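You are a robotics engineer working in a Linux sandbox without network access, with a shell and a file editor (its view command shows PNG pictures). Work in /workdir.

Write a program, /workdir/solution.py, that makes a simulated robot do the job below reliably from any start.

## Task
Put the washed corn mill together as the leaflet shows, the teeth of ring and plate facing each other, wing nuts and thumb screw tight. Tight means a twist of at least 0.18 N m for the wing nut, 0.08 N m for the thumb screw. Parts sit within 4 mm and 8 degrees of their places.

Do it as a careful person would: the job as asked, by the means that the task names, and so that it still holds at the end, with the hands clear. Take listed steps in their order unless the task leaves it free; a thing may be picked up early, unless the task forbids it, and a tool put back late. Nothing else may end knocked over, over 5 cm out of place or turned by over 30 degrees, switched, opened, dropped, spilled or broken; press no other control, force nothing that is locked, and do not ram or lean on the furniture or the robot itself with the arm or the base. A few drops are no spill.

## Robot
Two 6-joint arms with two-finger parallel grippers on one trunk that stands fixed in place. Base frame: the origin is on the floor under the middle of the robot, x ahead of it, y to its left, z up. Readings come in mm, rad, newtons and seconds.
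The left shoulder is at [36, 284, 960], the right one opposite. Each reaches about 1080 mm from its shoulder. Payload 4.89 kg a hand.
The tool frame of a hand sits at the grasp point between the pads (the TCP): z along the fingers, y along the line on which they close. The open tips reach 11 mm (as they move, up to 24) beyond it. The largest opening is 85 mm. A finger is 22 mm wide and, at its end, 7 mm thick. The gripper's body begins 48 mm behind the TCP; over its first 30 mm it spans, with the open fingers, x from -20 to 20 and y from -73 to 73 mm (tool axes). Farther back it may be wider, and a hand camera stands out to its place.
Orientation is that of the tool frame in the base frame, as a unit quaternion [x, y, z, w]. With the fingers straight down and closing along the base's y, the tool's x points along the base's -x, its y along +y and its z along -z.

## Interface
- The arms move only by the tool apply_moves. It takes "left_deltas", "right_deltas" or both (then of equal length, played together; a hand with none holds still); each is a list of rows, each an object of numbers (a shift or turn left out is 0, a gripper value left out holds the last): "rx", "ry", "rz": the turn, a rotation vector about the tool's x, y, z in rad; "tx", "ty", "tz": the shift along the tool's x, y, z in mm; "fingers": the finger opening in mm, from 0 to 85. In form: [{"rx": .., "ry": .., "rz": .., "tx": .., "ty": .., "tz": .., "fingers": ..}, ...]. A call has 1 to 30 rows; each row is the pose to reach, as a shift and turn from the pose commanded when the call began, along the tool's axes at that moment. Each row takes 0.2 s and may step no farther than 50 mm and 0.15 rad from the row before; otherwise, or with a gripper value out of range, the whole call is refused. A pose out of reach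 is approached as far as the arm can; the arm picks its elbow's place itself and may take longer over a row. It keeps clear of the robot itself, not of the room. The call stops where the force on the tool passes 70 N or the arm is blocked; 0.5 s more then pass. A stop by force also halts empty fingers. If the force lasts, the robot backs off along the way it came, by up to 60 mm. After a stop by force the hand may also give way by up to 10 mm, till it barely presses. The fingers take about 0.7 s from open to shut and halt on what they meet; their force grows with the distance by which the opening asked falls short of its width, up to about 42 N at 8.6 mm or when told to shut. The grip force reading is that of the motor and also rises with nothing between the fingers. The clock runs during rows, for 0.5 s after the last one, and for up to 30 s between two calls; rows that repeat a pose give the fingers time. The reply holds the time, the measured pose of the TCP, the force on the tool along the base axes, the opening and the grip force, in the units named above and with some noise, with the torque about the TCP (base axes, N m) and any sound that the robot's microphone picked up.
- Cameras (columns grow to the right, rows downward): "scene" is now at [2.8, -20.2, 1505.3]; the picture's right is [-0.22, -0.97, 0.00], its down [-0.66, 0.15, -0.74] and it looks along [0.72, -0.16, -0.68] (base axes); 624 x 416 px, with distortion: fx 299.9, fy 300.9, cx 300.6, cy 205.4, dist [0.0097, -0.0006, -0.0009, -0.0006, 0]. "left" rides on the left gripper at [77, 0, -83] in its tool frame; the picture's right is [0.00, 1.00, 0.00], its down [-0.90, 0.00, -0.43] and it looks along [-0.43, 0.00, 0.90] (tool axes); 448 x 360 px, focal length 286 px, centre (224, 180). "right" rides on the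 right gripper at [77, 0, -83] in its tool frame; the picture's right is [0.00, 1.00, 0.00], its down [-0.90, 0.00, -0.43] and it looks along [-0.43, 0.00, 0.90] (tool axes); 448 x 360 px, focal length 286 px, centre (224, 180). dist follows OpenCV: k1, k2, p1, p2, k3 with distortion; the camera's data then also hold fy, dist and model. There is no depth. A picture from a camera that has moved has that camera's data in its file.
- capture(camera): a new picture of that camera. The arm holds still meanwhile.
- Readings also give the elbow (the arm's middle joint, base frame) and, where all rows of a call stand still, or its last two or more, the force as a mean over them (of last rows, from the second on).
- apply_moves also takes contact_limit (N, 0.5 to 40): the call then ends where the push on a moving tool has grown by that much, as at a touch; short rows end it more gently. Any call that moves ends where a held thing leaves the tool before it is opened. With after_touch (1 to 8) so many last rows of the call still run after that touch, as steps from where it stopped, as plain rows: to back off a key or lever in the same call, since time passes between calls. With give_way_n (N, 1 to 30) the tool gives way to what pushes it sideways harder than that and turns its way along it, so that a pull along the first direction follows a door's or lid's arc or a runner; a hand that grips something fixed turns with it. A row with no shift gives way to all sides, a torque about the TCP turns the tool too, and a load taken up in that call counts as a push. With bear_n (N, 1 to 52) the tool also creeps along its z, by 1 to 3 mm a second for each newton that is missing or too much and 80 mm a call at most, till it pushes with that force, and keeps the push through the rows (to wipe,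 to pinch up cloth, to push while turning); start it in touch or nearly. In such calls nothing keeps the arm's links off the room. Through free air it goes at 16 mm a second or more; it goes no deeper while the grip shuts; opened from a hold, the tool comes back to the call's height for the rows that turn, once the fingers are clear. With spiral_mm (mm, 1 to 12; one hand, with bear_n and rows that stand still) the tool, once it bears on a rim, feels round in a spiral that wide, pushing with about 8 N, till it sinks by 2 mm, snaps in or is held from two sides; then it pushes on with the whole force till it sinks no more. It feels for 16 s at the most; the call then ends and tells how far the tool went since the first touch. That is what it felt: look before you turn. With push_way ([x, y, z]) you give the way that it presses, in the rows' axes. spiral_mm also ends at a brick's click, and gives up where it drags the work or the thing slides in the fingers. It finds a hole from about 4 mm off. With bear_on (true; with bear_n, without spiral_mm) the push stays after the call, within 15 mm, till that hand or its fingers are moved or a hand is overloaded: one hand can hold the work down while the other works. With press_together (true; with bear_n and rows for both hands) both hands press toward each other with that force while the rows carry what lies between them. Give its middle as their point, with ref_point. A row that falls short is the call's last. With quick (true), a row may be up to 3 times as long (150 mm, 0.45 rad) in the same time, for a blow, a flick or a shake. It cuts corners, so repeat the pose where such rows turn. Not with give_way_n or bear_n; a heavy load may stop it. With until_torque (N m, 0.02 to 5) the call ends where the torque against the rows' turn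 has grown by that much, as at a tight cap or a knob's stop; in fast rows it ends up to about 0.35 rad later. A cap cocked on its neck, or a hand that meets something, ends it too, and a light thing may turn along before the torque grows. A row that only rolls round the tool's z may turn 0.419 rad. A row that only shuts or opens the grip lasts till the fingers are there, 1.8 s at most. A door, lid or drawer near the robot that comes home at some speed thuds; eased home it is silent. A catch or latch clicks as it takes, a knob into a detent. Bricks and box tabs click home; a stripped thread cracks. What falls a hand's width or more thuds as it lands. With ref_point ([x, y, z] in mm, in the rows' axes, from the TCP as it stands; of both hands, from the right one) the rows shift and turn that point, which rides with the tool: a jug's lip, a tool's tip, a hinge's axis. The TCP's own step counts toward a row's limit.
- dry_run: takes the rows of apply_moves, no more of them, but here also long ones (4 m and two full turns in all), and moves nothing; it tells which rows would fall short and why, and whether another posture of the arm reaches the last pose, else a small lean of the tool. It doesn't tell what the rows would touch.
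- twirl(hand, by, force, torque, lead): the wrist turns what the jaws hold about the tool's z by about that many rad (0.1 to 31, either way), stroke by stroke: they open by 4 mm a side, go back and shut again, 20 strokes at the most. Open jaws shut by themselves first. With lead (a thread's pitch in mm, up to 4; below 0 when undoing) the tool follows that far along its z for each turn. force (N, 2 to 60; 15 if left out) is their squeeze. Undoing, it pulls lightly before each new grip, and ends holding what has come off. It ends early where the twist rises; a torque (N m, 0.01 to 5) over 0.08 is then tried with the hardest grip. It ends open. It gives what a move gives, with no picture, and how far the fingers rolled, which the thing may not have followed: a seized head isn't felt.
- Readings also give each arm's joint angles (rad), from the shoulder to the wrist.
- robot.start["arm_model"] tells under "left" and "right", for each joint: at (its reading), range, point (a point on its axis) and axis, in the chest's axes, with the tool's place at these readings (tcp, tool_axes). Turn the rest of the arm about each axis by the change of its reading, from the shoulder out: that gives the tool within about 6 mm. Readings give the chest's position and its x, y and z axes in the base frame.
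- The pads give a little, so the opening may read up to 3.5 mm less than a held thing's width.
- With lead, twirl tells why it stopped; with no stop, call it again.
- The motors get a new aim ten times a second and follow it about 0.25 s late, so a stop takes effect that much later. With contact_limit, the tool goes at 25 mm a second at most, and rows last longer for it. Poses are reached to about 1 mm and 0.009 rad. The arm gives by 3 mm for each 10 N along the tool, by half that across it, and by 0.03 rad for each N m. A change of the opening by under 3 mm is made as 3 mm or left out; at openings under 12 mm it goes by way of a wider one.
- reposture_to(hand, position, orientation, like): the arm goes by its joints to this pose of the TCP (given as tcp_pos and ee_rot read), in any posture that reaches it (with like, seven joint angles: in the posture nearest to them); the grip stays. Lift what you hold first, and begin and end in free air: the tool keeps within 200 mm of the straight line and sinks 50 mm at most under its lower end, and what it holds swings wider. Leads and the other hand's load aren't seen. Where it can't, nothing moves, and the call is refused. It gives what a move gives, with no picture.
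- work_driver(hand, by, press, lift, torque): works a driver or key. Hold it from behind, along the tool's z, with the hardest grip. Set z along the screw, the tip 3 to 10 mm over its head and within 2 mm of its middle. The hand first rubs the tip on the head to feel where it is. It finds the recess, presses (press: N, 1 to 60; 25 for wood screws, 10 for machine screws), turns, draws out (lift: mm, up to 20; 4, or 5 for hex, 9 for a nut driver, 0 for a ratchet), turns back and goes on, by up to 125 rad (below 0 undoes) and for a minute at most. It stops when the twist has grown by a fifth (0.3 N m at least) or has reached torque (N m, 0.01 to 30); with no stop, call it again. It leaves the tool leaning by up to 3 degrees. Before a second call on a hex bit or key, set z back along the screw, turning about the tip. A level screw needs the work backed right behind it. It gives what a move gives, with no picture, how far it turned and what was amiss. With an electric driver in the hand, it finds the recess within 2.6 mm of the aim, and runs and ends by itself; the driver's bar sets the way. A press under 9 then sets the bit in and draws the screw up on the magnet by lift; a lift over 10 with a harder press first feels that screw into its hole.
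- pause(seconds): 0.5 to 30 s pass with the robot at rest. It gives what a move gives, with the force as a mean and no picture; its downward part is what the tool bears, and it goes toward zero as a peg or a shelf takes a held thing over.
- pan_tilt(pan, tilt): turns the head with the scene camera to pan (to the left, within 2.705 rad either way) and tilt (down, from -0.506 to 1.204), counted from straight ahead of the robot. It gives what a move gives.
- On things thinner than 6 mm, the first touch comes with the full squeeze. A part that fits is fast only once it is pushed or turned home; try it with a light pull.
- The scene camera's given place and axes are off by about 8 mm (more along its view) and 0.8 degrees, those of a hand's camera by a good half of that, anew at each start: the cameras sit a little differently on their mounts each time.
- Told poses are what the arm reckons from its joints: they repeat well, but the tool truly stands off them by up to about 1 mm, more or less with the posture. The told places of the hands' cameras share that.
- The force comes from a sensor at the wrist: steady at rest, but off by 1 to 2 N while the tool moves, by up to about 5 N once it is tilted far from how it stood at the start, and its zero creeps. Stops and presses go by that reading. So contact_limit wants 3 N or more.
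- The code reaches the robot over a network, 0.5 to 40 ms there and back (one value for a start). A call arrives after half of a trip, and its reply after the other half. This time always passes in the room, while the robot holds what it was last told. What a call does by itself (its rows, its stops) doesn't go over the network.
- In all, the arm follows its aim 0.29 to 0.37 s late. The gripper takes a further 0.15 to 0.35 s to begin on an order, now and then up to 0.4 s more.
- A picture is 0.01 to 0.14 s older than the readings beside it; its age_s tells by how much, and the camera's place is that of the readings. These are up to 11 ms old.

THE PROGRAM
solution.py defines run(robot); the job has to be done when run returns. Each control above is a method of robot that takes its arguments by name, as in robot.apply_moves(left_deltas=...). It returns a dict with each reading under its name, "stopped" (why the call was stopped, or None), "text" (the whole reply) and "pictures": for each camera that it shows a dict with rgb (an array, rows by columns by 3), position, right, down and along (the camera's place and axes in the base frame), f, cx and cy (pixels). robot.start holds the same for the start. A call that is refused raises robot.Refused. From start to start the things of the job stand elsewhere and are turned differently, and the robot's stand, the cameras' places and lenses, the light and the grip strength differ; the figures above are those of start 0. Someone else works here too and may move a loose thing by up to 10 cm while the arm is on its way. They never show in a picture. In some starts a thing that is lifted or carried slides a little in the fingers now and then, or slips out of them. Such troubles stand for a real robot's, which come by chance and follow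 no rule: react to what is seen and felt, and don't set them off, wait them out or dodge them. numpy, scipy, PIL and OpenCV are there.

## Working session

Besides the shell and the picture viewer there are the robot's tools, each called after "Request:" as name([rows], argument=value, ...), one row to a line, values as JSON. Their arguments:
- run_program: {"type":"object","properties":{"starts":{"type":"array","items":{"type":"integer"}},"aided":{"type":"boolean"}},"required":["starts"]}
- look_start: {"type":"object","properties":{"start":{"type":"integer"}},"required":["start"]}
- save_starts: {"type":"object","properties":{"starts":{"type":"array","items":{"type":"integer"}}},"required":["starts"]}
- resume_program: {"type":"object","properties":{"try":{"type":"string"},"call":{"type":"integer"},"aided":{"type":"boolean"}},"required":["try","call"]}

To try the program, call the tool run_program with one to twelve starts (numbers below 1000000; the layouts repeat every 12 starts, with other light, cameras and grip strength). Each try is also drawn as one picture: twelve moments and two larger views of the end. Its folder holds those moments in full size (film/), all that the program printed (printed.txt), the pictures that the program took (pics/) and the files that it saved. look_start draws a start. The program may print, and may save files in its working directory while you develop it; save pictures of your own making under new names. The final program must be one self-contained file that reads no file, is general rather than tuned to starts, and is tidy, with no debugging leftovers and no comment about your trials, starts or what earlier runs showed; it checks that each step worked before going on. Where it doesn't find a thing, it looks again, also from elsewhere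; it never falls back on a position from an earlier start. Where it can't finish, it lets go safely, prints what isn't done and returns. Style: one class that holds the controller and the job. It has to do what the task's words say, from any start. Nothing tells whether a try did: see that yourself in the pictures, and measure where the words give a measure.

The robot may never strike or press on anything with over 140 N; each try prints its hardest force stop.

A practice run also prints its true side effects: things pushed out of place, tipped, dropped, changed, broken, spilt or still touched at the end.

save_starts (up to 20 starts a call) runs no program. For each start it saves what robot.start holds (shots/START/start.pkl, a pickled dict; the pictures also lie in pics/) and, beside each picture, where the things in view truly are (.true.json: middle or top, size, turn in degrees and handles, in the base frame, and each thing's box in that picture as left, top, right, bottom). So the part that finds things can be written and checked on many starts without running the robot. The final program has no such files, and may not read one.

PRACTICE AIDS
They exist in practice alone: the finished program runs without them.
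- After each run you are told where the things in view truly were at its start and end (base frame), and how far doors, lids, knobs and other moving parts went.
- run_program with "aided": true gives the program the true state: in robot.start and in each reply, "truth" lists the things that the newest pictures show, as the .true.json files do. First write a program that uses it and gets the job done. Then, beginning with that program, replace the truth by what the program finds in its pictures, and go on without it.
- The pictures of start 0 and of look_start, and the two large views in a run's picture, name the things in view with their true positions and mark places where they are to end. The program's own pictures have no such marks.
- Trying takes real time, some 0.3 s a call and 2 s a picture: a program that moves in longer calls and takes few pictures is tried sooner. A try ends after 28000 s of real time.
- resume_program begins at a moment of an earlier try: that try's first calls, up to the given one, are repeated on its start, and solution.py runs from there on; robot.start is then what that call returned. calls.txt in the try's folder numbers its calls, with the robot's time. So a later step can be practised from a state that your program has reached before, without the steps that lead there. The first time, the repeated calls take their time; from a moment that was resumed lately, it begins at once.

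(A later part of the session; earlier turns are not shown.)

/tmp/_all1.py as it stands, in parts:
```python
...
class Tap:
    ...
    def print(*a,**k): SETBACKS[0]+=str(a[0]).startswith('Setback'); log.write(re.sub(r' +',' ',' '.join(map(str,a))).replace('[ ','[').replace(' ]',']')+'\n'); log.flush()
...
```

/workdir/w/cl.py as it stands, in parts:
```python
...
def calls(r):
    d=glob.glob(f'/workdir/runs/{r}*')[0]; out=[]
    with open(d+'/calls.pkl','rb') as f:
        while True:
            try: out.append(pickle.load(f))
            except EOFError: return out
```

```bash
cd /workdir && cat src/e_motion.py
```

```text
class Setback(Exception):
    """A step did not come out as it should."""


class MillAssembler:
    """Moves the arms, finds the parts and puts them together."""

    def __init__(self, robot):
        self.robot = robot
        self.state = dict(robot.start)
        self.random = np.random.default_rng(0)
        self.aim = {hand: self.tool(hand) for hand in HANDS}
        self.told_mount = {hand: inverse(self.tool(hand))
                           @ make_view(robot.start["pictures"][hand]).pose for hand in HANDS}
        self.mount = dict(self.told_mount)
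        self.hands = []
        self.parts = leaflet_steps()
        self.doubted = []
        self.hold = None
        self.bench = None
        self.room = None
        self.cloud = None
        self.tall_things = None

    # ------------------------------------------------------------------------------- readings

    def tool(self, hand):
        return pose(Rotation.from_quat(self.state[hand + "_ee_rot"]).as_matrix(),
                    self.state[hand + "_tcp_pos"])

    def joints(self, hand):
        return np.delete(self.state[hand + "_joint angles"], 2)

    def side(self, hand):
        return 1 if self.joints(hand)[4] > 0 else -1

    def opening(self, hand):
        return float(np.clip(self.state[hand + "_gripper_width"], 0, OPEN + 0.5))

    def force(self, hand):
        return np.array(self.state[hand + "_contact_force"], float)

    def torque(self, hand):
        return np.array(self.state[hand + "_ft_torque"], float)

    # ------------------------------------------------------------------------------ clearance

    def room_distance(self, points):
        frames, low, high = self.room
        frames = frames @ inverse(self.bench)
        local = points @ frames[:, :3, :3].transpose(0, 2, 1) + frames[:, None, :3, 3]
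        return box_distance(local, low[:, None], high[:, None]).min(axis=0)

    def arm_is_clear(self, hand, tool, chain, margin=15.0):
        balls = ARM_BLEND @ chain
        ends = apply(tool, [(0, 0, 0), (0, 45, -55), (0, -45, -55), (77, 0, -95)])
        if gap_to(OPEN_HAND, (balls[LONG_LINKS] - tool[:3, 3]) @ tool[:3, :3]) < 68:
            return False
        others = (FOLDED_ARMS[other(hand)] if self.bench is not None
                  else arm_points(other(hand), self.joints(other(hand))))
        if norm(np.vstack([balls, ends])[:, None] - others).min() < 190:
            return False
        if box_distance(np.vstack([balls[11:], ends])[:, None], *TRUNK).min() < 90:
            return False
        if self.bench is None:
            return True
        return bool(np.all(self.room_distance(balls) > ARM_RADII + 12)
                    and np.all(self.cloud.query(balls, distance_upper_bound=110)[0] > ARM_RADII + margin))

    def points_clearance(self, points, enough):
        return min(enough, self.room_distance(points).min(),
                   self.cloud.query(points, distance_upper_bound=enough)[0].min())

    def nearest_to_hand(self, tool, boxes, enough):
        """The hand's distance from the room and the things, up to what is enough, and the point
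        of a thing that is so near, if any."""
        low, high = boxes
        least, culprit = min(enough, self.room_distance(apply(tool, corners_of(low, high))).min()), None
        middles, radii = apply(tool, (low + high) / 2), norm(high - low) / 2 + enough
        near = self.cloud.query(middles, distance_upper_bound=radii.max())[0] < radii
        for box in np.nonzero(near)[0]:
            if least < 0:
                break
            points = self.cloud.data[self.cloud.query_ball_point(middles[box], radii[box])]
            gaps = box_distance((points - tool[:3, 3]) @ tool[:3, :3], low[box], high[box])
            if gaps.min() < least:
                least, culprit = gaps.min(), points[gaps.argmin()]
        return least, culprit

    def hand_clearance(self, tool, boxes, enough):
        return self.nearest_to_hand(tool, boxes, enough)[0]

    def may_travel(self, hand, joints, opening, load=None, margin=TRAVEL_MARGIN):
        """Whether a posture lies in free air. The load is given as points in the tool frame."""
        tool, chain = arm_chain(hand, joints)
        if not self.arm_is_clear(hand, tool, chain):
            return False
        if self.bench is None:
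            return True
        boxes = hand_boxes(opening, opening)
        lowest = (TRAVEL_HEIGHT if load is None else CARRY_HEIGHT) + margin - TRAVEL_MARGIN
        if apply(tool, corners_of(*boxes))[:, 2].min() < lowest:
            return False
        if load is not None:
            points = apply(tool, load)
            if points[:, 2].min() < lowest or self.points_clearance(points, margin) < margin:
                return False
        return self.hand_clearance(tool, boxes, margin) >= margin

    # ---------------------------------------------------------------------------------- moves

    def send(self, hand, tools, fingers=None, **options):
        """Plays tool poses as rows. Tells whether the hand got to the last one."""
        for first in range(0, len(tools), 30):
            rows = [dict(zip(("tx", "ty", "tz", "rx", "ry", "rz"),
                             six_of(inverse(self.aim[hand]) @ tool).round(5).tolist()))
                    for tool in tools[first:first + 30]]
            if fingers is not None:
                rows[0]["fingers"] = float(np.clip(fingers, 0, OPEN))
            self.state = self.robot.apply_moves(**{hand + "_deltas": rows}, **options)
            if self.state["stopped"] or any(words in self.state["text"] for words in ("out of reach", "leant")):
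                self.aim[hand] = self.aim_after_stop(hand, tools[first:first + 30])
                return False
            self.aim[hand] = tools[first + len(rows) - 1]
        if apart(self.aim[hand], self.tool(hand)) > 8:
            self.aim[hand] = self.tool(hand)
            return False
        return True

    def aim_after_stop(self, hand, tools):
        """After a touch the commanded pose lies on the rows' line, else it is the measured one."""
        tool = self.tool(hand)
        if "on the row's line" not in self.state["text"]:
            return tool
        aim = min(polyline([self.aim[hand]] + tools, 0.2), key=lambda there: apart(there, tool))
        return aim if apart(aim, tool) < 8 else tool

    def follow(self, hand, waypoints, step=20.0, **options):
        """Moves the tool in straight lines."""
        return self.send(hand, polyline([self.aim[hand]] + waypoints, step), **options)

    def set_fingers(self, hand, opening):
        self.send(hand, [self.aim[hand]], fingers=opening)

    def load(self, hand):
        """Points of the part that a hand holds, in its tool frame."""
        if self.hold is None or self.hold.hand != hand:
            return None
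        return apply(self.hold.held, self.hold.part.kind.coarse)

    def leg_is_clear(self, hand, start, goal):
        opening, load = self.opening(hand), self.load(hand)
        for a, b in itertools.pairwise(legs(start, goal)):
            count = int(np.abs(b - a) @ JOINT_LEVER / 25) + 2
            for share in self.random.permutation(np.linspace(0, 1, count)[1:]):
                if not self.may_travel(hand, a + share * (b - a), opening, load):
                    return False
        return True

    def route(self, hand, start, goal):
        """Postures from start to goal with clear legs between them, grown from both ends."""
        if self.leg_is_clear(hand, start, goal):
            return [start, goal]
        trees = [[start]], [[goal]]
        for attempt in range(500):
            grown, facing = trees[attempt % 2], trees[1 - attempt % 2]
            path = grown[self.random.integers(len(grown))]
            via = path[-1] + self.random.normal(size=6) * (0.1 + attempt / 400) / JOINT_WEIGHT ** 0.5
            via[1:3] += (FOLDED[1:3] - via[1:3]) * self.random.uniform(0, 0.5)
            via = np.clip(via, JOINT_LOW, JOINT_HIGH)
            if abs(via[4]) < 0.3 or not self.leg_is_clear(hand, path[-1], via):
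                continue
            grown.append(path + [via])
            nearest = min(facing, key=lambda p: effort(p[-1], via))
            if self.leg_is_clear(hand, nearest[-1], via):
                whole = grown[-1] + nearest[::-1]
                return self.shortened(hand, whole[::-1] if attempt % 2 else whole)
        return None

    def shortened(self, hand, path):
        for skip in range(len(path) - 1, 1, -1):
            if self.leg_is_clear(hand, path[0], path[skip]):
                return path[:1] + self.shortened(hand, path[skip:])
        return path if len(path) < 3 else path[:1] + self.shortened(hand, path[1:])

    def risk(self, tools, load):
        """For each tool pose: how bad it would be if the load fell from there."""
        middle = (load.min(axis=0) + load.max(axis=0)) / 2
        points = np.array(tools)[:, :3] @ np.r_[middle, 1]
        local = apply(inverse(self.bench), points)
        beside = self.tall_things.query(points[:, :2])[0] - min(norm(load - middle).max(), 50)
        astray = np.maximum(box_distance(local[:, :2], *SAFE_AREA), 0)
        return (local[:, 2] / 130) ** 2 + np.clip(4 - beside / 5, 0, 6) + np.minimum(astray / 30, 6) ** 2

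    def made_safer(self, hand, path, load):
        """Bends a loaded arm's path toward where a fall would do little harm."""
        def risk(postures):
            return sum(30 + np.abs(b - a) @ JOINT_LEVER * self.risk(
                [arm_chain(hand, joints)[0] for joints in np.linspace(a, b, 7)], load).mean()
                for leg in itertools.pairwise(postures) for a, b in itertools.pairwise(legs(*leg)))

        least = risk(path)
        for _ in range(300):
            first = self.random.integers(len(path) - 1)
            last = min(first + self.random.integers(1, 4), len(path) - 1)
            near = self.random.dirichlet(np.ones(last + 1 - first)) @ path[first:last + 1]
            tool = shift(self.random.normal(size=3) * (90, 60, 40)) @ arm_chain(hand, near)[0]
            via = joints_for(hand, tool, 1 if near[4] > 0 else -1)
            if via is None or abs(via[4]) < 0.3:
                continue
            trial = path[:first + 1] + [via] + path[last:]
            if (risk(trial) < least and self.leg_is_clear(hand, path[first], via)
                    and self.leg_is_clear(hand, via, path[last])):
                path, least = trial, risk(trial)
        return path

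    def travel(self, hand, goal):
        """Takes the arm to a posture through free air. Tells whether it got there."""
        load = self.load(hand)
        for _ in range(3):
            path = self.route(hand, self.joints(hand), goal)
            if path is None:
                print("  no route", self.joints(hand), goal, [self.may_travel(hand, j, self.opening(hand), self.load(hand)) for j in (self.joints(hand), goal)])  #DBG
                return False
            if load is not None:
                path = self.made_safer(hand, path, load)
            tools = [tool for leg in itertools.pairwise(path) for a, b in itertools.pairwise(legs(*leg))
                     for tool in sweep(hand, a, b, 44 if load is None else 28)]
            if self.send(hand, line(self.aim[hand], tools[0], 48, 0.145) + tools[1:] + tools[-1:]):
                self.aim[hand] = tools[-1] @ small_move(0.5 * six_of(inverse(tools[-1]) @ self.tool(hand)))
                return True
            if self.state["stopped"]:
                return False
        return False
```

```bash
cd /workdir && cat src/c_arm.py
```

```text
# ------------------------------------------------------------------------------------------ arms
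# Joint vectors hold the six joints that move. The left arm is the mirror image of the right one.

ARM_BASE = np.array([60.0, -420.0, 960.0])
UPPER_ARM, FOREARM, SIDE_STEP, WRIST_LINK, HAND_LENGTH = 425.0, 392.0, 134.0, 100.0, 242.0
JOINT_LOW = np.array([-2.0, -1.5, 0.16, -1.05, -2.85, -2.98])
JOINT_HIGH = np.array([2.0, 1.9, 2.7, 4.66, 2.85, 2.98])
JOINT_WEIGHT = np.array([1.5, 1.5, 1.0, 0.6, 0.6, 0.3])
STRAIGHT_WRIST = 0.22  # with the fifth joint nearer to zero, a tool pose leaves the posture open
SIDES = (1, -1)
FINGERS_DOWN = np.diag([-1.0, 1.0, -1.0])
MIRROR = {"right": np.eye(4), "left": np.diag([1.0, -1.0, 1.0, 1.0])}
CAMERA_MOUNT = frame((-0.4305, 0, 0.9026), (-0.9026, 0, -0.4305), (76.5, 0, -84.0))
OPEN = 85.0
JOINT_LEVER = np.array([700.0, 600.0, 400.0, 280.0, 250.0, 100.0])
FOLDED = np.array([-0.7, -0.5, 2.1, 1.6, 1.57, 0.0])  # out of the head camera's sight
TRUNK = (np.array([(-150, -560, 0), (-150, -90, 0)]), np.array([(190, 560, 830), (90, 90, 1650)]))
TRAVEL_MARGIN = 14.0
TRAVEL_HEIGHT = TABLE_TOP + 90  # above every loose part, wherever it may have been put
CARRY_HEIGHT = TABLE_TOP + 40  # a load is kept low, where a fall does little harm


def arm_chain(hand, joints):
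    """The tool's pose, and the points that the arm's links run through."""
    swivel, lift, elbow, pitch, yaw, roll = joints
    at_elbow = UPPER_ARM * np.array([np.sin(lift), 0, np.cos(lift)])
    at_wrist = at_elbow + FOREARM * np.array([np.sin(lift + elbow), 0, np.cos(lift + elbow)])
    wrist = spin(1, lift + elbow - pitch)
    axes = wrist @ spin(0, np.pi / 2 - yaw) @ spin(2, -roll) @ FINGERS_DOWN
    last = at_wrist + SIDE_STEP * Y + WRIST_LINK * wrist[:, 0]
    points = [138 * Y, at_elbow + 138 * Y, at_elbow + 7 * Y, at_wrist + 7 * Y,
              at_wrist + SIDE_STEP * Y, last, last + 110 * axes[:, 2]]
    base = MIRROR[hand] @ pose(spin(2, swivel), ARM_BASE)
    return base @ pose(axes, last + HAND_LENGTH * axes[:, 2]) @ MIRROR[hand], apply(base, points)


def postures_for(hand, tools, side):
    """The joints for an array of tool poses, with the wrist bent to one side (1 or -1), and
    whether the arm can take them."""
    mirror = np.diag(MIRROR[hand]).astype(tools.dtype)
    x, y, z, tcp = (tools[..., :3, :] * mirror * mirror[:3, None]).T
    wrist = [tcp[n] - HAND_LENGTH * z[n] - float(ARM_BASE[n]) for n in range(3)]
    out = np.maximum(np.hypot(wrist[0], wrist[1]), SIDE_STEP)
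    swivel = np.arctan2(wrist[1], wrist[0]) - np.arcsin(SIDE_STEP / out)
    cos, sin = np.cos(swivel), np.sin(swivel)
    yaw = side * np.arccos(np.clip(cos * z[1] - sin * z[0], -1, 1))
    slope = np.arctan2(-side * (cos * z[0] + sin * z[1]), -side * z[2])
    level, steep = np.cos(slope), np.sin(slope)
    ahead, up = np.sqrt(out ** 2 - SIDE_STEP ** 2) - WRIST_LINK * level, wrist[2] + WRIST_LINK * steep
    bend = np.clip((ahead ** 2 + up ** 2 - UPPER_ARM ** 2 - FOREARM ** 2) / (2 * UPPER_ARM * FOREARM), -1, 1)
    elbow = np.arccos(bend)
    lift = np.arctan2(ahead, up) - np.arctan2(FOREARM * np.sin(elbow), UPPER_ARM + FOREARM * bend)
    along_x, along_y = (level * (cos * axis[0] + sin * axis[1]) - steep * axis[2] for axis in (x, y))
    joints = np.array([swivel, lift, elbow, wrap(lift + elbow - slope - 1.8) + 1.8, yaw,
                       np.arctan2(along_y, -along_x)]).T
    return joints, (np.all((joints > JOINT_LOW) & (joints < JOINT_HIGH), axis=-1)
                    & (out > SIDE_STEP + 20) & (np.abs(yaw) > STRAIGHT_WRIST))


def joints_for(hand, tool, side=1):
    joints, possible = postures_for(hand, tool, side)
    return joints if possible else None


def arm_ball_table():
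    """Balls that cover the arm: their middles as blends of the chain's points, and their radii."""
    links = ((0, 0.125, 1, 8, 70), (1, 0.33, 1, 3, 86), (2, 0.06, 0.94, 15, 58),  # link, from, to, count, radius
             (2, 1, 1, 1, 70), (3, -0.18, 1, 7, 60), (4, -0.18, 1, 6, 52), (5, -0.18, 0.95, 6, 43))
    knots = np.eye(7)
    balls = [((1 - share) * knots[link] + share * knots[link + 1], radius)
             for link, *shares, radius in links for share in np.linspace(*shares)]
    return np.array([b[0] for b in balls]), np.array([b[1] for b in balls], float)


ARM_BLEND, ARM_RADII = arm_ball_table()
LONG_LINKS = slice(0, 29)  # the balls of the upper arm and forearm, which the hand can fold onto


def arm_points(hand, joints):
    tool, chain = arm_chain(hand, joints)
    return np.vstack([ARM_BLEND @ chain, apply(tool, [-20 * Z])])


FOLDED_ARMS = {hand: arm_points(hand, FOLDED) for hand in HANDS}


def tip_reach(opening):
    """How far the finger tips stand beyond the TCP at an opening."""
    return np.sqrt(57.5 ** 2 - (opening / 2 - 5.6) ** 2) - 33.0


PADS = [0, 7]  # their numbers among the hand's boxes


def hand_boxes(narrow, wide):
    """Boxes (low and high corners, tool frame) round the hand between two openings."""
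    inner, outer = narrow / 2, wide / 2
    long, short = tip_reach(max(narrow, 11.0)), tip_reach(wide)
    finger = [((-11, inner, short - 38), (11, outer + 8, long)),
              ((-8, inner + 6, short - 38), (8, outer + 14, long - 17)),
              ((-19.5, inner + 1, short - 58), (19.5, outer + 20, long - 36)),
              ((-14, inner + 8, short - 60), (14, outer + 31, long - 42)),
              ((-19.5, max(inner - 14, 0), -95), (19.5, outer + 20, long - 53)),
              ((-14, 20, -80), (14, max(outer + 31, 48 + 0.6 * outer), long - 57)),
              ((-14, 20, -95), (14, max(outer + 31, 61 + 0.2 * outer), long - 72))]
    other = [((low[0], -high[1], low[2]), (high[0], -low[1], high[2])) for low, high in finger]
    body = [((-25, -43, -92), (25, 43, -62)), ((-29, -43, -145), (29, 43, -86)),
            ((-39, -30, -145), (39, 30, -86)), ((-53, -18, -121), (-30, 18, -78)),
            ((30, -20, -127), (101, 20, -74))]
    boxes = np.array(finger + other + body, float)
    return boxes[:, 0], boxes[:, 1]


OPEN_HAND = hand_boxes(OPEN, OPEN)


def other(hand):
    return HANDS[hand == "left"]


def effort(start, goal):
    """A measure of the way between two postures; passing the straight wrist counts extra."""
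    return np.abs(goal - start) @ JOINT_WEIGHT + 1.5 * (start[4] * goal[4] < 0)


def strain(joints):
    """A cost for postures near the joints' ends, the stretched elbow or the straight wrist."""
    to_ends = np.minimum(joints - JOINT_LOW, JOINT_HIGH - joints)
    to_straight = np.abs(joints[..., 4]) - STRAIGHT_WRIST
    return 5 * (np.maximum(0.3 - to_ends, 0).sum(axis=-1) + np.maximum(0.3 - to_straight, 0))


def legs(start, goal):
    """The postures of a joint move; through the straight wrist only the fifth joint turns."""
    if start[4] * goal[4] > 0:
        return [start, goal]
    before = start + (goal - start) * start[4] / (start[4] - goal[4])
    after = before.copy()
    after[4] = 0.3 * np.sign(goal[4])
    before[4] = -after[4]
    return [start, before, after, goal]


def sweep(hand, start, goal, step):
    """Tool poses, one for each row, along a straight line in joint space."""
    flips = start[4] * goal[4] < 0
    for count in itertools.count(7 if flips else 1, 2 if flips else 1):
        tools = [arm_chain(hand, joints)[0] for joints in np.linspace(start, goal, count + 1)]
        steps = np.array([six_of(inverse(a) @ b) for a, b in itertools.pairwise(tools)])
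        if (norm(steps[:, :3]).max() < step and norm(steps[:, 3:]).max() < 0.135
                and np.abs(goal - start).max() / count < 0.2):
            return tools[1:]


def line(start, goal, step, turn_step=0.13):
    """Tool poses, one for each row, along a straight line."""
    six = six_of(inverse(start) @ goal)
    count = int(max(norm(six[:3]) / step, norm(six[3:]) / turn_step)) + 1
    return [start @ small_move(six * share) for share in np.arange(1, count + 1) / count]


def polyline(waypoints, step):
    return [tool for start, goal in itertools.pairwise(waypoints) for tool in line(start, goal, step)]


def finger_poses(opening):
    """The two fingers in the tool frame; a finger's origin is at the tip of its gripping face."""
    tip = shift((0, opening / 2, tip_reach(opening)))
    return tip, turn(np.pi * Z) @ tip


FINGER = solid([block((-11.4, 11.4), (-0.3, 7), (-38, 0.4), "black"),
                slab(0, (-7.5, 7.5), [(6, -2), (9, -2), (14, -20), (16, -45), (6, -45)], "black"),
                slab(0, (-20, 20), [(1, -39), (18, -36), (60, -62), (60, -90), (-8, -90)], "black")])


# ---------------------------------------------------------------------------------------- grasps

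ROOM_TO_OPEN = 10.0  # the fingers come and go this much wider than the part
LEAST_GAP, AMPLE_GAP = 0.5, 6.0
CARRY_COST = 4.0  # what one more carry costs by itself
PATIENCE = 36  # so many steps are spent on one part at the most
AWKWARD = 8.0  # a carry that costs more is done only where nothing easier is found
OVER_THE_WINGS = 18.0  # the lift that takes the finger tips off a nut or screw
PLAY = 38 * DEG  # how far loose fingers turn before they take the wings along
STROKE = np.pi + PLAY
PECKS = [np.zeros(2)] + sorted(1.2 * np.array(list(itertools.product(range(-4, 5), range(-2, 3)))),
                               key=lambda offset: norm(offset / (1.6, 1)))[:25]
SLIDES = [shift((x, 0, z)) @ turn(tip * Y, 15 * Z) for x, z, tip in
          itertools.product((-6, 0, 6), (-5, 0, 5), (-0.25, 0, 0.25))]


def gap_to(boxes, points):
    """The least distance between the hand's boxes and points in the tool frame."""
    return box_distance(points[:, None], *boxes).min()


def grasps_of(kind):
    """The ways to hold a part: its pose in the tool frame, with what goes with that."""
    grasps = []
    for place in kind.grips:
        square = frame(np.cross(place.across, Y if abs(place.across[1]) < 0.9 else X),
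                       place.across, place.at)
        asides = np.unique(place.play * np.array([-1, 0, 1] if place.rough else [-1, -0.6, 0, 0.6, 1]))
        flips = (0,) if kind.round and not place.at[0] and place.across is X else (0, np.pi)
        for flip, roll in itertools.product(flips, np.arange(0, 360, 10 if place.rough else 5) * DEG):
            turned = square @ turn(roll * Y) @ turn(flip * Z)
            for aside, depth in itertools.product(asides, (2.5, 4.5, 7, 11)):
                tool = turned @ shift((aside, 0, depth - tip_reach(place.width)))
                grasps.append(SimpleNamespace(held=inverse(tool), tool=tool, grip=place, sound=None,
                                              cost=place.cost + (aside / 8) ** 2 + 10 / depth))
    return grasps


def with_grasps(kind, grasps):
    """Notes grasps in a kind, also as arrays."""
    kind.grasps = grasps
    kind.tools = np.float32([grasp.tool for grasp in grasps])
    kind.widths = np.array([grasp.grip.width for grasp in grasps])
    kind.costs = np.float32([grasp.cost for grasp in grasps])
    return kind


def is_sound(kind, grasp):
    """Whether only the pads touch the part in a grasp."""
    if grasp.sound is None:
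        width = grasp.grip.width
        gaps = box_distance(apply(grasp.held, kind.coarse)[:, None],
                            *hand_boxes(width, width + ROOM_TO_OPEN)).min(axis=0)
        grasp.sound = bool(gaps[PADS].min() > -0.7 and np.delete(gaps, PADS).min() > 1.5)
    return grasp.sound


def distrust(kind, failed, by):
    """Makes the grasps dearer that are like one that has failed."""
    kind.costs[(kind.widths == failed.grip.width)
               & (kind.tools[:, :3, 2] @ failed.tool[:3, 2] > np.cos(15 * DEG))] += by


def lies_low(kind, where):
    """Whether a part lies so flat that the finger tips have to go right down to the table."""
    return kind.name in ("wing nut", "thumb screw") and abs(where[2, 1]) > 0.7


def alike(kind, where, any_turn=False):
    """The poses that are as good as a given one."""
    if kind.round and abs(where[2, 2]) < 0.999:
        where = frame(where[:3, 2], Z, where[:3, 3])
    angles = np.arange(24) * 15 * DEG if kind.round or any_turn else [0]
    twins = kind.twins[:1] if any_turn else kind.twins
    return [where @ twin @ turn(angle * Z) for twin in twins for angle in angles]


def tipping(kind, where, up):
    """The angle by which a part has to be tipped for one of its directions to point up."""
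    ups = [twin[:3, :3].T @ where[2, :3] for twin in kind.twins]
    if kind.round:
        return min(abs(angle_between(up, Z) - angle_between(now, Z)) for now in ups)
    return min(angle_between(up, now) for now in ups)


def nearest_alike(part, goal, where):
    """Of the poses that are as good as the goal, the one that is least turned from a given one."""
    goal = max((goal @ twin for twin in part.kind.twins), key=lambda option: option[:3, 2] @ where[:3, 2])
    if part.kind.round or part.thread:
        return pose((turn(swing(where[:3, 2], goal[:3, 2])) @ where)[:3, :3], goal[:3, 3])
    return goal


def site_for(kind, poses, out, most_lean=100 * DEG, floor=TABLE_TOP):
    """A place where a part is taken or put, in one of several poses, and the shift that frees it.

    Its entries pair a grasp with a pose. For each hand, entry and wrist side `costs` holds what the
    posture costs, and for each entry `gaps` holds the room that the hand has there at the most.
    """
    if kind.grasps is None:
        with_grasps(kind, grasps_of(kind))
    heights = np.float32(poses)[:, 2] @ kind.tools
    gaps = heights[..., 3] - floor
    for width in np.unique(kind.widths):
        corners = corners_of(*hand_boxes(width, width + ROOM_TO_OPEN))
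        corners = np.float32(corners[ConvexHull(corners).vertices])
        gaps[kind.widths == width] += (heights[kind.widths == width, :, :3] @ corners.T).min(axis=2)
    grasp_of, pose_of = np.nonzero((gaps > LEAST_GAP) & (-heights[..., 2] > np.cos(most_lean)))
    tools = np.float32(poses)[pose_of, :3] @ kind.tools[grasp_of]
    leaning = 1.5 * np.arccos(np.clip(-tools[:, 2, 2], -1, 1)) ** 2
    costs = np.full((2, len(tools), 2), np.inf, np.float32)
    for hand, side in itertools.product(range(2), range(2)):
        joints, possible = postures_for(HANDS[hand], tools, SIDES[side])
        costs[hand, possible, side] = leaning[possible] + strain(joints[possible]) + 0.7 * side
    return SimpleNamespace(kind=kind, poses=poses, out=out, grasp_of=grasp_of, pose_of=pose_of, tools=tools,
                           costs=costs, gaps=gaps[grasp_of, pose_of], measured=set(), visits={},
                           starts=np.searchsorted(grasp_of, np.arange(len(kind.grasps) + 1)))


def crowding(gaps):
    """The cost of having little room round the hand."""
    return np.where(gaps < LEAST_GAP, np.inf, 6 / (np.clip(gaps, 0, AMPLE_GAP) + 1) - 6 / (AMPLE_GAP + 1))


def least_costs(site):
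    """For each hand and grasp: what a visit to a site costs at least."""
    costs = np.full((2, len(site.starts) - 1), np.inf, np.float32)
    used = np.diff(site.starts) > 0
    costs[:, used] = np.minimum.reduceat(np.minimum(*site.costs.T).T + crowding(site.gaps),
                                         site.starts[:-1][used], axis=1)
    return costs


def best_entry(site, hand, grasp):
    """The least cost of a visit with a hand and a grasp, and the index (hand, entry, side)."""
    entries = slice(*site.starts[grasp:grasp + 2])
    costs = site.costs[hand, entries] + crowding(site.gaps[entries])[:, None]
    entry, side = divmod(int(costs.argmin()), 2)
    return costs[entry, side], (hand, entries.start + entry, side)


def similar_entries(site, entry, points, within):
    """The entries at which points of the tool frame are near to where they are at a given one."""
    entries = np.arange(len(site.tools))
    for number, point in enumerate(np.float32([(*point, 1) for point in points])):
        places = (site.tools[entries] if number else site.tools).reshape(-1, 4) @ point
        offsets = places.reshape(-1, 3) - site.tools[entry] @ point
        entries = entries[np.einsum("ij,ij->i", offsets, offsets) < within ** 2]
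    return entries
```

```bash
cd /workdir && cat w/t10.py w/t4.py w/off.py | cut -c1-220 | head -220; cat w/ed.py w/p1.py w/p4.py w/dr.sh | cut -c1-220
```

```text
# practice-only: lets go of the load at random moments to exercise the recovery
DROPS=2; TIGHTEN=False; LOOK=True; FUSE=(1,17); ONLY=None
class Clumsy(MillAssembler):
    def send(s,hand,tools,fingers=None,**o):
        h=s.hold
        if h is None or h.hand!=hand or fingers is not None: return super().send(hand,tools,fingers,**o)
        if not hasattr(h,'fuse'): h.fuse=s.dice.uniform(*FUSE) if getattr(h.part,'drops',0)<DROPS else 1e9
        prev=s.aim[hand]
        for k,t in enumerate(tools):
            h.fuse-=max(0.2,apart(prev,t)/25*('contact_limit' in o)); prev=t
            if h.fuse<0: break
        else: return super().send(hand,tools,fingers,**o)
        a=max(k-4,0)
        if a and not super().send(hand,tools[:a],**o): return False
        T=tools[a:k+(2 if 'contact_limit' in o else 4)]
        rows=[dict(zip(("tx","ty","tz","rx","ry","rz"),six_of(inverse(s.aim[hand])@t).round(5).tolist())) for t in T]
        rows[k-a]['fingers']=min(h.opening+14,85)
        s.robot.apply_moves(**{hand+'_deltas':rows},**o)
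        s.state=s.robot.apply_moves(**{hand+'_deltas':[dict(fingers=0)]}); s.aim[hand]=s.tool(hand)
        s.state['stopped']='left the tool'; h.fuse=1e9; h.part.drops=getattr(h.part,'drops',0)+1; SETBACKS[0]-=1; h.part.steps=min(h.part.steps,2)
        s.fell=h.part,apply(tools[k]@h.held,h.part.kind.shape.middle)
        print('DROP',h.part.kind.name,'from',apply(inverse(s.bench),s.fell[1]).round())
        return False
    def recover(s):
        super().recover()
        if getattr(s,'fell',None) and LOOK:
            (part,at),s.fell=s.fell,None; s.map_obstacles(); s.robot.tag='drop%d %s'%(s.robot.n,part.kind.name); at=at*(1,1,0)+(0,0,760); t=None
            for toward in (direction(np.pi,0.3),direction(2.1,0.8),direction(-2.1,0.8)):
                for hand in s.nearest_hands(at,s.hands):
                    if s.look(hand,at,s.bench[:3,:3]@toward,300,slack=0.6) is not None: break
                tr=[t for t in s.robot.truth or [] if t['name']==NAME.get(part.kind.name,part.kind.name) and all(p is part or p.pose is None or p.kind is not part.kind or norm(apply(p.pose,p.kind.shape.middle)-t['centre'
                if tr: t=tr[0]; at=np.array(t['centre'])
            print('LANDED',s.robot.tag,t and (apply(inverse(s.bench),at).round(),t['size'],t.get('tilt')),'near seat' if part.pose is not None else ''); s.robot.tag=''; checkpoint(s)
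    def scan(s,targets,toward=Z):
        return super().scan(targets,toward) if toward[2]>0.99 else []
MillAssembler=Clumsy
def run(robot):
    m=begin(robot); MOST[0]=2; m.dice=np.random.default_rng(int(abs(robot.start['pictures']['left']['rgb'].sum())) if CK is None else CKN)
    try:
        if CK is None: m.get_bearings()
        for p in m.parts:
            if not TIGHTEN and p.thread: p.guided_=p.guided
        if not TIGHTEN: m.undone=lambda:[p for p in m.parts if not p.fitted and not getattr(p,'skip',0)]
        while m.undone():
            try: m.work()
            except Setback as e:
                p=m.undone()[0]; print('SKIP',p.kind.name,e); m.doubted=[]
                for q in m.parts:
                    if q is p or q.on is p or q.kind.name in {'auger':('plate','collar','spacer','crank','thumb screw'),'yoke':('wing nut',)}.get(p.kind.name,()): q.skip=1
                if m.hold: h=m.hold.hand; m.hold.part.pose=None; m.hold=None; m.set_fingers(h,85)
        m.withdraw()
    except Exception: print(traceback.format_exc())
    dump(m,m.robot)

def run(robot):
    m=begin(robot); MOST[0]=4
    if CK is not None: m.get_bearings=lambda:None
    try: m.assemble()
    except Exception: print(traceback.format_exc())
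    dump(m,m.robot)
import sys, glob, json, pickle, os, time
sys.path.insert(0,'/workdir/w')
src=''.join(open(f).read() for f in sorted(glob.glob('/workdir/src/*.py')))+open('/workdir/w/dev.py').read()
open(f'/tmp/_all{os.getpid()%4}.py','w').write(src)
exec(compile(src,f'/tmp/_all{os.getpid()%4}.py','exec'))
from mont import mont
from view import grid
def load_run(d):
    d=glob.glob(f'/workdir/runs/{d}*')[0]
    log=pickle.load(open(d+'/log.pkl','rb'))
    F=[f for f in sorted(glob.glob(d+'/pics/*.png'),key=lambda f:int(os.path.basename(f).split('_')[0])) if '/000_' not in f]
    F=F[len(F)-len(log):]
    V=[]; cal=pickle.load(open(d+'/cal.pkl','rb')) if os.path.exists(d+'/cal.pkl') else {}
    TM=cal.get('told',{h:CAMERA_MOUNT for h in HANDS}); MM=cal.get('mount',TM)
    for e,f in zip(log,F):
        bgr=cv2.imread(f); v=make_view(dict(e['data'],rgb=bgr[...,::-1])); v.bgr=bgr; v.tag=e['tag']; v.e=e; v.file=f; v.n=e['n']
        if e['cam']!='scene':
            v.hand=e['cam']; v.opening=e['state'][v.hand+'_gripper_width']; v.tool=v.pose@inverse(TM[v.hand])
            v.mount=MM[v.hand]; v.bench=cal.get('bench'); v.pose=v.tool@v.mount
        V.append(v)
    return V

def draw(v,items,s=3,crop=None,size=None,blockers=(),gamma=1):
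    """items: (shape, pose in base)"""
    ms=[outline(v,sh,inverse(v.pose)@T,blockers,most=900) for sh,T in items]
    px=np.vstack([m.pixels for m in ms])
    H,W=v.bgr.shape[:2]
    if crop is None:
        if len(ms[0].pixels)==0: return np.zeros((10,10,3),np.uint8)
        lo=np.maximum(ms[0].pixels.min(0)-12,0).astype(int); hi=np.minimum(ms[0].pixels.max(0)+12,(W,H)).astype(int)
    else: lo=np.array(crop[:2]);hi=np.array(crop[2:])
    if size: s=min(size[0]/(hi[0]-lo[0]),size[1]/(hi[1]-lo[1]))
    im=cv2.resize((255*(v.bgr[lo[1]:hi[1],lo[0]:hi[0]]/255.)**gamma).astype(np.uint8),None,fx=s,fy=s,interpolation=cv2.INTER_CUBIC)
    for p in (px-lo+0.5)*s-0.5: cv2.circle(im,tuple((p*16).astype(int)),12,(0,255,0),-1,cv2.LINE_AA,4)
    return im
def set_mount(V,M):
    for v in V:
        if v.hand in M: v.mount=M[v.hand]; v.pose=v.tool@v.mount
def tune(build,P,pairs,steps=(1,0.5,0.25),keys=None,spread=0.8):
    """pairs: list of (view, pose in camera, blockers)"""
    def sc(P):
        sh=build(P); a=b=0
        for v,T,bl in pairs:
            m=outline(v,sh,T,bl,most=5000); a+=edge_support(v,m,spread)@m.lengths; b+=m.lengths.sum()
        return a/b
    best=sc(P)
    for st in steps:
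        for k in keys or P:
            for sg in(1,-1):
                ok=False
                for _ in range(4):
                    Q=dict(P); Q[k]+=sg*st; s=sc(Q)
                    if s>best: best=s; P=Q; ok=True
                    else: break
                if ok: break
    return P,best
def ortho(v,T,plane_axis,val,ur,vr,s=4):
    # resample picture on a plane of frame T
    u=np.arange(ur[0],ur[1],1/s); w=np.arange(vr[1],vr[0],-1/s)
    U,Wv=np.meshgrid(u,w); pts=np.insert(np.stack([U,Wv],-1),plane_axis,val,axis=-1)
    px=project(v,apply(T,pts)); im=cv2.remap(v.bgr,px.astype(np.float32),None,cv2.INTER_CUBIC)
    st=10 if s>=4 else 20
    for a in range(int(np.ceil(ur[0]/st))*st,int(ur[1]),st):
        cv2.putText(im,str(a),(int((a-ur[0])*s)-8,10),0,0.35,(0,255,255))
        for b in range(int(np.ceil(vr[0]/st))*st,int(vr[1]),st):
            cv2.drawMarker(im,(int((a-ur[0])*s),int((vr[1]-b)*s)),(0,255,0),0,3)
    for b in range(int(np.ceil(vr[0]/st))*st,int(vr[1]),st): cv2.putText(im,str(b),(0,int((vr[1]-b)*s)+3),0,0.35,(0,255,255))
    return im
def bundle(build,P,groups,spreads=(2,1.5,1,0.7,0.7),keys=None,pd=2.0,mounts=False,verbose=True):
    """groups: list of dict(views,T,doubt(6),blockers). Fits dims P, poses and optionally mounts."""
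    keys=list(P) if keys is None else keys; P=dict(P); P0=dict(P); nk=len(keys); n=nk+18*len(groups)
    for sp in spreads:
        sh=build(P); D=[]
        for k in keys:
            s2=build({**P,k:P[k]+0.002}); d,i=cKDTree(s2.points).query(sh.points); D.append(np.where((d<0.02)[:,None],s2.points[i]-sh.points,0)/0.002)
        D=np.array(D); tree=cKDTree(sh.points); rows=[]
        for gi,g in enumerate(groups):
            for v in g['views']:
                C=inverse(v.pose)@g['T']; m=outline(v,sh,C,g.get('blockers',()),most=3000)
                if len(m.points)<5: continue
                idx=tree.query(m.points)[1]; J=np.zeros((len(idx),n))
                f=lambda pts:np.einsum('ij,ij->i',pixels_of(v,pts)-m.pixels,m.normals)/1e-4
                for k in range(nk): J[:,k]=f(apply(C,m.points+1e-4*D[k][idx]))
                for k in range(6):
                    e=small_move(1e-4*np.eye(6)[k]); J[:,nk+18*gi+k]=f(apply(C@e,m.points))
                    if mounts: J[:,nk+18*gi+6+6*HANDS.index(v.hand)+k]=f(apply(inverse(e)@C,m.points))
                rows.append((J,m.lengths,*edges_across(v,m,2.5*sp+1)))
        J,L,O,S=map(np.concatenate,zip(*rows))
        prior=np.r_[np.full(nk,pd),np.concatenate([list(g.get('doubt',[5,5,5,.05,.05,.05]))+[3,3,3,.01,.01,.01]*2 for g in groups])]
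        x=np.zeros(n)
        for _ in range(10):
            miss=O-(J@x)[:,None]; od=S**2*np.exp(-.5*(miss/sp)**2); od*=(L/(od.sum(1)+.1)/(8*sp**2))[:,None]
            H=J.T*od.sum(1)@J+np.diag(1/prior**2); x=np.linalg.solve(H,J.T@(od*O).sum(1))
        sc=((S*np.exp(-.5*(miss/.8)**2)).max(1)@L)/L.sum()
        for k,dx in zip(keys,x): P[k]+=dx
        for gi,g in enumerate(groups):
            y=x[nk+18*gi:]; g['T']=g['T']@small_move(y[:6])
            if mounts:
                M={v.hand:v.mount@small_move(y[6+6*HANDS.index(v.hand):][:6]) for v in g['views']}; set_mount(g['views'],M); g['M']=M
    sd=np.sqrt(np.diag(np.linalg.inv(H)))
    if verbose: print('score %.3f'%sc,', '.join(f'{k}={P[k]:.1f}'+('' if s<0.15 else f'(±{s:.1f})') for k,s in zip(keys,sd)))
    return P
def cal_run(r):
    V=load_run(r); M,B=pickle.load(open('/workdir/w/cal.pkl','rb'))[r]; set_mount(V,M); return V,B
def face_on(v,p,half,s,up=Z,gamma=0.8):
    z=unit(v.pose[:3,3]-p); T=frame(z,up if abs(z@up)<0.95 else X,p)
    im=ortho(v,T,2,0,(-half,half),(-half,half),s); return (255*(im/255.)**gamma).astype(np.uint8)
def truth_of(v,name,near=None):
    c=[t for t in v.e['truth'] if t['name']==name]
    return min(c,key=lambda t:norm(np.array(t['centre'])-v.pose[:3,3]))
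def bench_of(s):
    k=s%12
    return (shift((35,-35,0))@turn(Z*45*DEG) if k==4 else shift((0,{1:200,2:-200,3:-100,9:-100,10:-100,11:-100}.get(k,0),0)))@W_BENCH
def all_truth(V):
    out={}
    for v in V:
        for t in v.e['truth'] or []: out[(t['name'],tuple(np.round(np.array(t['centre'])/8)))]=t
    res=[]
    for t in out.values():
        if not any(r['name']==t['name'] and norm(np.array(r['centre'])-t['centre'])<5 for r in res): res.append(t)
    return res
SURVEYS=sorted(os.path.basename(d) for d in glob.glob('/workdir/runs/01[01]_*'))
class Fake0:
    start=None; truth=None
def from_ck(run,n):
    if Fake0.start is None: Fake0.start=pickle.load(open('/workdir/shots/0/start.pkl','rb'))
    m=MillAssembler(Fake0); restore(m,open('/workdir/runs/%s_start%s/ck%d.pkl'%(*run.split('_'),n),'rb').read()); return m
_RUNS={}
def views_of(run,a,b):
    d='/workdir/runs/%s_start%s'%tuple(run.split('_'))
    if d not in _RUNS:
        log=pickle.load(open(d+'/log.pkl','rb')); F=[f for f in sorted(glob.glob(d+'/pics/*.png'),key=lambda f:int(os.path.basename(f).split('_')[0])) if '/000_' not in f]
        _RUNS[d]=log,F[len(F)-len(log):],pickle.load(open(d+'/cal.pkl','rb'))
    log,F,cal=_RUNS[d]; V=[]
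    for e,f in zip(log,F):
        if a<e['n']<=b and e['cam']!='scene':
            bgr=cv2.imread(f); v=make_view(dict(e['data'],rgb=bgr[...,::-1])); v.bgr=bgr; v.tag=e['tag']; v.e=e; v.n=e['n']
            v.hand=e['cam']; v.opening=e['state'][v.hand+'_gripper_width']; v.tool=v.pose@inverse(cal['told'][v.hand]); v.mount=cal['mount'][v.hand]; v.pose=v.tool@v.mount; V.append(v)
    return V
def drops_of(pat):
    import re; out=[]
    for d in sorted(glob.glob(f'/workdir/runs/{pat}*')):
        for n,name,at,ck in re.findall(r'LANDED drop(\d+) ([a-z ]+) \(array\(\[([^]]*)\].*\n== checkpoint (\d+)',open(d+'/log.txt').read()):
            out.append(SimpleNamespace(run=os.path.basename(d).replace('start',''),n=int(n),name=name,at=np.array(eval('['+at+']')),ck=int(ck)))
    return out
def crop_at(v,p,r,size=210):
    s=v.matrix[0,0]/norm(v.pose[:3,3]-p); c=project(v,p); h=max(r*s*1.5,30); k=size/(2*h)
    M=np.array([[k,0,size/2-k*c[0]],[0,k,size/2-k*c[1]]]); return cv2.warpAffine((255*(v.bgr/255.)**0.8).astype(np.uint8),M,(size,size),flags=cv2.INTER_CUBIC),M
def sub(f,a,b,count=1):
    f=f if '/' in f else __import__('glob').glob(f'/workdir/src/{f}*')[0]
    s=open(f).read(); assert a in s,('not found',a[:60]); assert count!=1 or s.count(a)==1,('ambiguous',a[:60])
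    open(f,'w').write(s.replace(a,b))
def cut(f,a,b,new=''):
    """replace from the start of a up to the start of b"""
    f=f if '/' in f else __import__('glob').glob(f'/workdir/src/{f}*')[0]
    s=open(f).read(); i=s.index(a); j=s.index(b,i+1) if b else len(s)
    open(f,'w').write(s[:i]+new+s[j:]); return s[i:j]
exec(open('/workdir/w/off.py').read())
class Fake:
    start=pickle.load(open('/workdir/shots/0/start.pkl','rb'))
def world(k):
    d=pickle.load(open(f'/workdir/w/lay{k}.pkl','rb')); m=MillAssembler(Fake); m.bench=d['bench']; m.room=room_boxes(d['leaflet'])
    m.hands=['left'] if k==4 else list(HANDS); F=list(d['found'])
    for p in m.parts:
        i=[n for n,_ in F].index(p.kind.name); W=F.pop(i)[1]
        if k==8 and p.kind.name=='spacer': W=resting(p.kind,X,(-66+180)*DEG,np.array((680.5,-313,750)),m.bench)
        pts=apply(W,p.kind.points); dz=(floor_under(m.bench,pts)-pts[:,2]).max()
        if p.kind.name=='ring': W=m.bench@RING_IN_RACK
        p.pose=shift(dz*Z)@W if dz>-3 else W
    return m
if __name__=='__main__':
  names=sys.argv[2].split(',') if len(sys.argv)>2 else None
  for k in map(int,sys.argv[1].split(',')):
    m=world(k)
    for p in m.parts:
        if names is None or p.kind.name[:4] in names:
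            t=time.time(); m.map_obstacles(p)
            pl=m.plan_carry(m.lying_site(p.kind,p.pose),m.seat_site(p))
            print(k,p.kind.name[:5],tellp(pl),'%.0fs'%(time.time()-t),flush=True)
        p.pose=m.seat_of(p)[0]; p.fitted=True
exec(open('/workdir/w/p1.py').read().split("if __name__")[0])
import builtins
V=len(sys.argv)>2
def print(*a,**k):
    if V: builtins.print(*a,**k,flush=True)
# p4.py 3,8:4,6:5 [v]
for a in sys.argv[1].split(','):
    k,*only=map(int,a.split(':')); m=world(k)
    for i,p in enumerate(m.parts):
        if not only or i in only:
            t=time.time(); o=[]
            def aside(q):
                m.map_obstacles(q); pl,_=m.plan_move(q,True); o.append('aside %s %s'%(q.kind.name,tellp(pl)))
                if pl: q.pose=pl.put.pose
            for q in m.in_the_way(p): aside(q)
            for hop in range(5):
                m.map_obstacles(p); pl,seat=m.plan_move(p,False)
                if pl is None:
                    try: aside(m.hindrance(p)); continue
                    except Setback as e: o.append(str(e)); break
                if seat: o.append(tellp(pl)); break
                p.pose=pl.put.pose; o.append('VIA '+tellp(pl)+' up%s'%p.pose[2,:3].round(1))
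            if len(o)>1 or pl is None or pl.cost>8 or V: builtins.print(k,i,p.kind.name[:5],' >> '.join(o),'%.0fs'%(time.time()-t),flush=True)
        p.pose=m.seat_of(p)[0]; p.fitted=True
#!/bin/bash
for d in /workdir/runs/$1*; do echo "== ${d##*/} $(grep checkpoint $d/log.txt | tail -1 | cut -c14-)"; grep -E "^DROP|^LANDED|^SKIP|^Setback|Error" $d/log.txt | grep -v "slipped out" | sed -E 's/\.0?([] ,])/\1/g; s/array
```

```bash
cd /workdir && cat w/dev.py | cut -c1-260; cat w/cl.py | cut -c1-200; sed -n 1,259p src/a_geometry.py | grep -E "^def |^    \"\"\"" | cut -c1-150
```

```text
# ================= development harness (not part of the final program)
import pickle, time, traceback
np.set_printoptions(precision=2,suppress=True,linewidth=160)
W_BENCH=shift((880,-30.5,740.3))
def true_world(robot):
    t=[t for t in robot.start['truth'] if t['name']=='crank'][0]
    R=turn(Z*(t['yaw']+90)*DEG); return shift(np.array(t['centre'])-apply(R,[925,-359,830]))@R
class Tap:
    def __init__(s,r): s.r=r; s.start=r.start; s.Refused=r.Refused; s.n=0; s.log=[]; s.state=r.start; s.tag=''; s.truth=r.start.get('truth')
    def __getattr__(s,name):
        def call(**kw):
            out=getattr(s.r,name)(**kw); s.n+=1
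            if out.get('truth'): s.truth=out['truth']
            if name=='capture':
                s.log.append(dict(n=s.n,cam=kw['camera'],tag=s.tag,truth=out.get('truth'),data={k:v for k,v in out['pictures'][kw['camera']].items() if k!='rgb'},state={k:v for k,v in s.state.items() if k not in('pictures','text','truth')}))
            elif 'clock' in out: s.state=out
            with open('calls.pkl','ab') as f: pickle.dump(dict(s.log[-1],name=name) if name=='capture' else dict(n=s.n,name=name,kw={k:np.array([list(r.values())[:6] for r in v],np.float32) if k.endswith('deltas') else v for k,v in kw.items()},state={k:v for k
            if out.get('stopped') or any(w in out['text'] for w in('out of reach','leant','sound','heard')):
                print(f'[{s.n}]',name,'|'.join(l for l in out['text'].split('\n') if not l.startswith(('left_','right_','chest','head','clock','left joints','right joints','stops so','hardest'))))
            return out
        return call
def dump(m,tap):
    pickle.dump(tap.log,open('log.pkl','wb')); pickle.dump(dict(told=m.told_mount,mount=m.mount,bench=m.bench,hands=m.hands),open('cal.pkl','wb'))
NAME={'auger':'feed auger','ring':'grinding ring','plate':'grinding plate','collar':'brass collar','spacer':'nylon spacer','lid':'wooden hopper lid','cup':'small enamel cup'}
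def err(m,kind,W):
    if W is None: return ''
    c=apply(W,kind.shape.middle); s='at %s up %s'%(apply(inverse(m.bench),c).round(1),W[2,:3].round(2))
    tr=[np.array(t['centre']) for t in m.robot.truth or [] if t['name']==NAME.get(kind.name,kind.name)]
    return s+(' err %s'%min((c-t for t in tr),key=norm).round(1) if tr else '')
def tell(v):
    z=v.tool[:3,2]; return 'lean%d az%d s%d c%.1f'%(angle_between(-z,Z)/DEG,np.arctan2(-z[1],-z[0])/DEG,v.side,v.clearance)
def tellp(pl):
    if pl is None: return 'NONE'
    g=pl.take.grasp; a=apply(g.held,g.grip.at)
    return '%s %.1f w%d ox%.0f d%.1f | %s | %s'%(pl.take.hand[0],pl.cost,g.grip.width,a[0],tip_reach(g.grip.width)-a[2],tell(pl.take),tell(pl.put))
SHOWN=[0]
def show(v,items,blockers=()):
    im=cv2.resize((255*(v.image[...,::-1]/255.)**0.7).astype(np.uint8),None,fx=2,fy=2,interpolation=cv2.INTER_CUBIC)
    for i,(sh,T) in enumerate(items):
        bl=[x for j,x in enumerate(items) if j!=i] if blockers is True else blockers
        for p in (outline(v,sh,inverse(v.pose)@T,bl,most=300).pixels+0.5)*2-0.5: cv2.circle(im,tuple((p*16).astype(int)),10,(0,255,0) if i==0 else (255,0,255),-1,cv2.LINE_AA,4)
    c=np.clip((project(v,apply(items[0][1],items[0][0].middle))*2).astype(int),(200,200),(696,520))
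    SHOWN[0]+=1; cv2.imwrite('v%03d_%d_%d.jpg'%(SHOWN[0],*c),im)
def checkpoint(m,**extra):
    n=m.robot.n; print('== checkpoint',n,'clock',m.state['clock'],'cpu %.0f'%time.process_time(),'pic',SHOWN[0],'MB',__import__('resource').getrusage(0).ru_maxrss//1024)
    pickle.dump(dict(told=m.told_mount,mount=m.mount,bench=m.bench,hands=m.hands,room=m.room,aim=m.aim,hold=m.hold and dict(vars(m.hold),part=[p is m.hold.part for p in m.parts].index(True)),extra=extra,
        parts=[{k:v for k,v in vars(p).items() if k in('pose','fitted','tight','last_seen')} for p in m.parts]),open(f'ck{n}.pkl','wb'))
def restore(m,f):
    d=pickle.loads(f); m.told_mount,m.mount,m.bench,m.hands,m.room,m.aim=[d[k] for k in('told','mount','bench','hands','room','aim')]
    if d.get('hold'): m.hold=SimpleNamespace(**dict(d['hold'],part=m.parts[d['hold']['part']]))
    for p,q in zip(m.parts,d['parts']): vars(p).update(q)
    m.map_obstacles(); return d['extra']
CK=None
def begin(robot):
    global print
    import builtins,re
    log=open('log.txt','w')
    def print(*a,**k): SETBACKS[0]+=str(a[0]).startswith('Setback'); log.write(re.sub(r' +',' ',' '.join(map(str,a))).replace('[ ','[').replace(' ]',']')+'\n'); log.flush()
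    tap=Tap(robot)
    if CK is not None:
        d=dict(f=1,cx=1,cy=1,rgb=np.zeros((4,4,3)),right=X,down=Y,along=Z,position=X)
        tap.start=dict(robot.start,pictures=dict(left=d,right=d))
        if 'left_tcp_pos' not in tap.start: tap.start=dict(tap.pause(seconds=0.5),pictures=dict(left=d,right=d))
        tap.n+=CKN
    m=MillAssembler(tap); m.extra=restore(m,CK) if CK is not None else None
    return m

SETBACKS=[0]; MOST=[6]
def step_begins(m,part):
    if part.steps==1: print('#####',part.kind.name); SETBACKS[0]=0
    checkpoint(m)
    if SETBACKS[0]>=MOST[0]: raise Setback('dev limit')
import pickle,sys,glob
def calls(r):
    d=glob.glob(f'/workdir/runs/{r}*')[0]; out=[]
    with open(d+'/calls.pkl','rb') as f:
        while True:
            try: out.append(pickle.load(f))
            except EOFError: return out
def unit(v):
def norm(v):
def by_score(item):
def pose(axes=None, origin=(0, 0, 0)):
def shift(vector):
def turn(rotation_vector, about=(0, 0, 0)):
def spin(axis, angle):
def inverse(matrix):
def apply(matrix, points):
def turn_of(matrix):
def small_move(six):
    """The pose for a shift (first three numbers) and a rotation vector (last three)."""
def six_of(matrix):
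def apart(a, b):
def frame(z, y, origin=(0, 0, 0)):
    """The pose with the given z axis whose y axis is as near as can be to the given one."""
def angle_between(a, b):
def swing(a, b):
    """The rotation vector of the shortest turn that takes direction a to direction b."""
def direction(azimuth, lean):
    """The unit vector that leans from straight up toward an azimuth."""
def wrap(angle, period=2 * np.pi):
def corners_of(low, high):
def box_distance(points, low, high):
    """Signed distances of points from boxes that are square to the axes; arrays broadcast."""
def hull(points, paint, crease=50 * DEG):
    """A convex piece: its corners, face planes, triangles, and edges with their two normals."""
def block(xs, ys, zs, paint, bevel=0.0):
def slab(axis, span, outline, paint):
    """A convex outline, given in the two other coordinates, drawn out along axis 0, 1 or 2."""
def rod(axis, stations, widths, paint, at=(0, 0), bore=None, floor=0.0):
    """A round piece along axis 0, 1 or 2, with a diameter (and bore) at each of its stations."""
def depth_in(piece, points):
    """How deep points lie in a piece's material; below zero outside of it."""
def thin_out(points, spacing):
def skin_of(piece, spacing):
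    """Points spread over a piece's surface."""
def solid(pieces, spacing=1.5):
    """A thing made of convex pieces, with points along its edges. A piece without paint only
def skin(shape):
def crossing(piece, eye, rays):
    """Where rays from an eye enter and leave a convex piece, in multiples of their lengths."""
def first_hit(shape, eye, rays, graze=0.0):
    """For unit rays: the distance to the solid (inf for a miss) and the piece that is met."""
def hidden_by(shape, eye, points):
```

```bash
cd /workdir && cat > /tmp/q.py <<'E'
exec(open('/workdir/w/cl.py').read())
import glob,os,re,collections
C=collections.Counter()
for d in sorted(glob.glob('/workdir/runs/029*')+glob.glob('/workdir/runs/030*')):
    for c in calls(os.path.basename(d)):
        r=c[-1] if isinstance(c,(tuple,list)) else c
        if isinstance(r,dict) and r.get('stopped'): C[re.sub(r'[-\d.]+','#',str(r['stopped']))[:150]]+=1
for k,v in C.most_common(): print(v,k)
E
OMP_NUM_THREADS=1 python /tmp/q.py 2>&1 | tail -20
```

```text
(no output)
```

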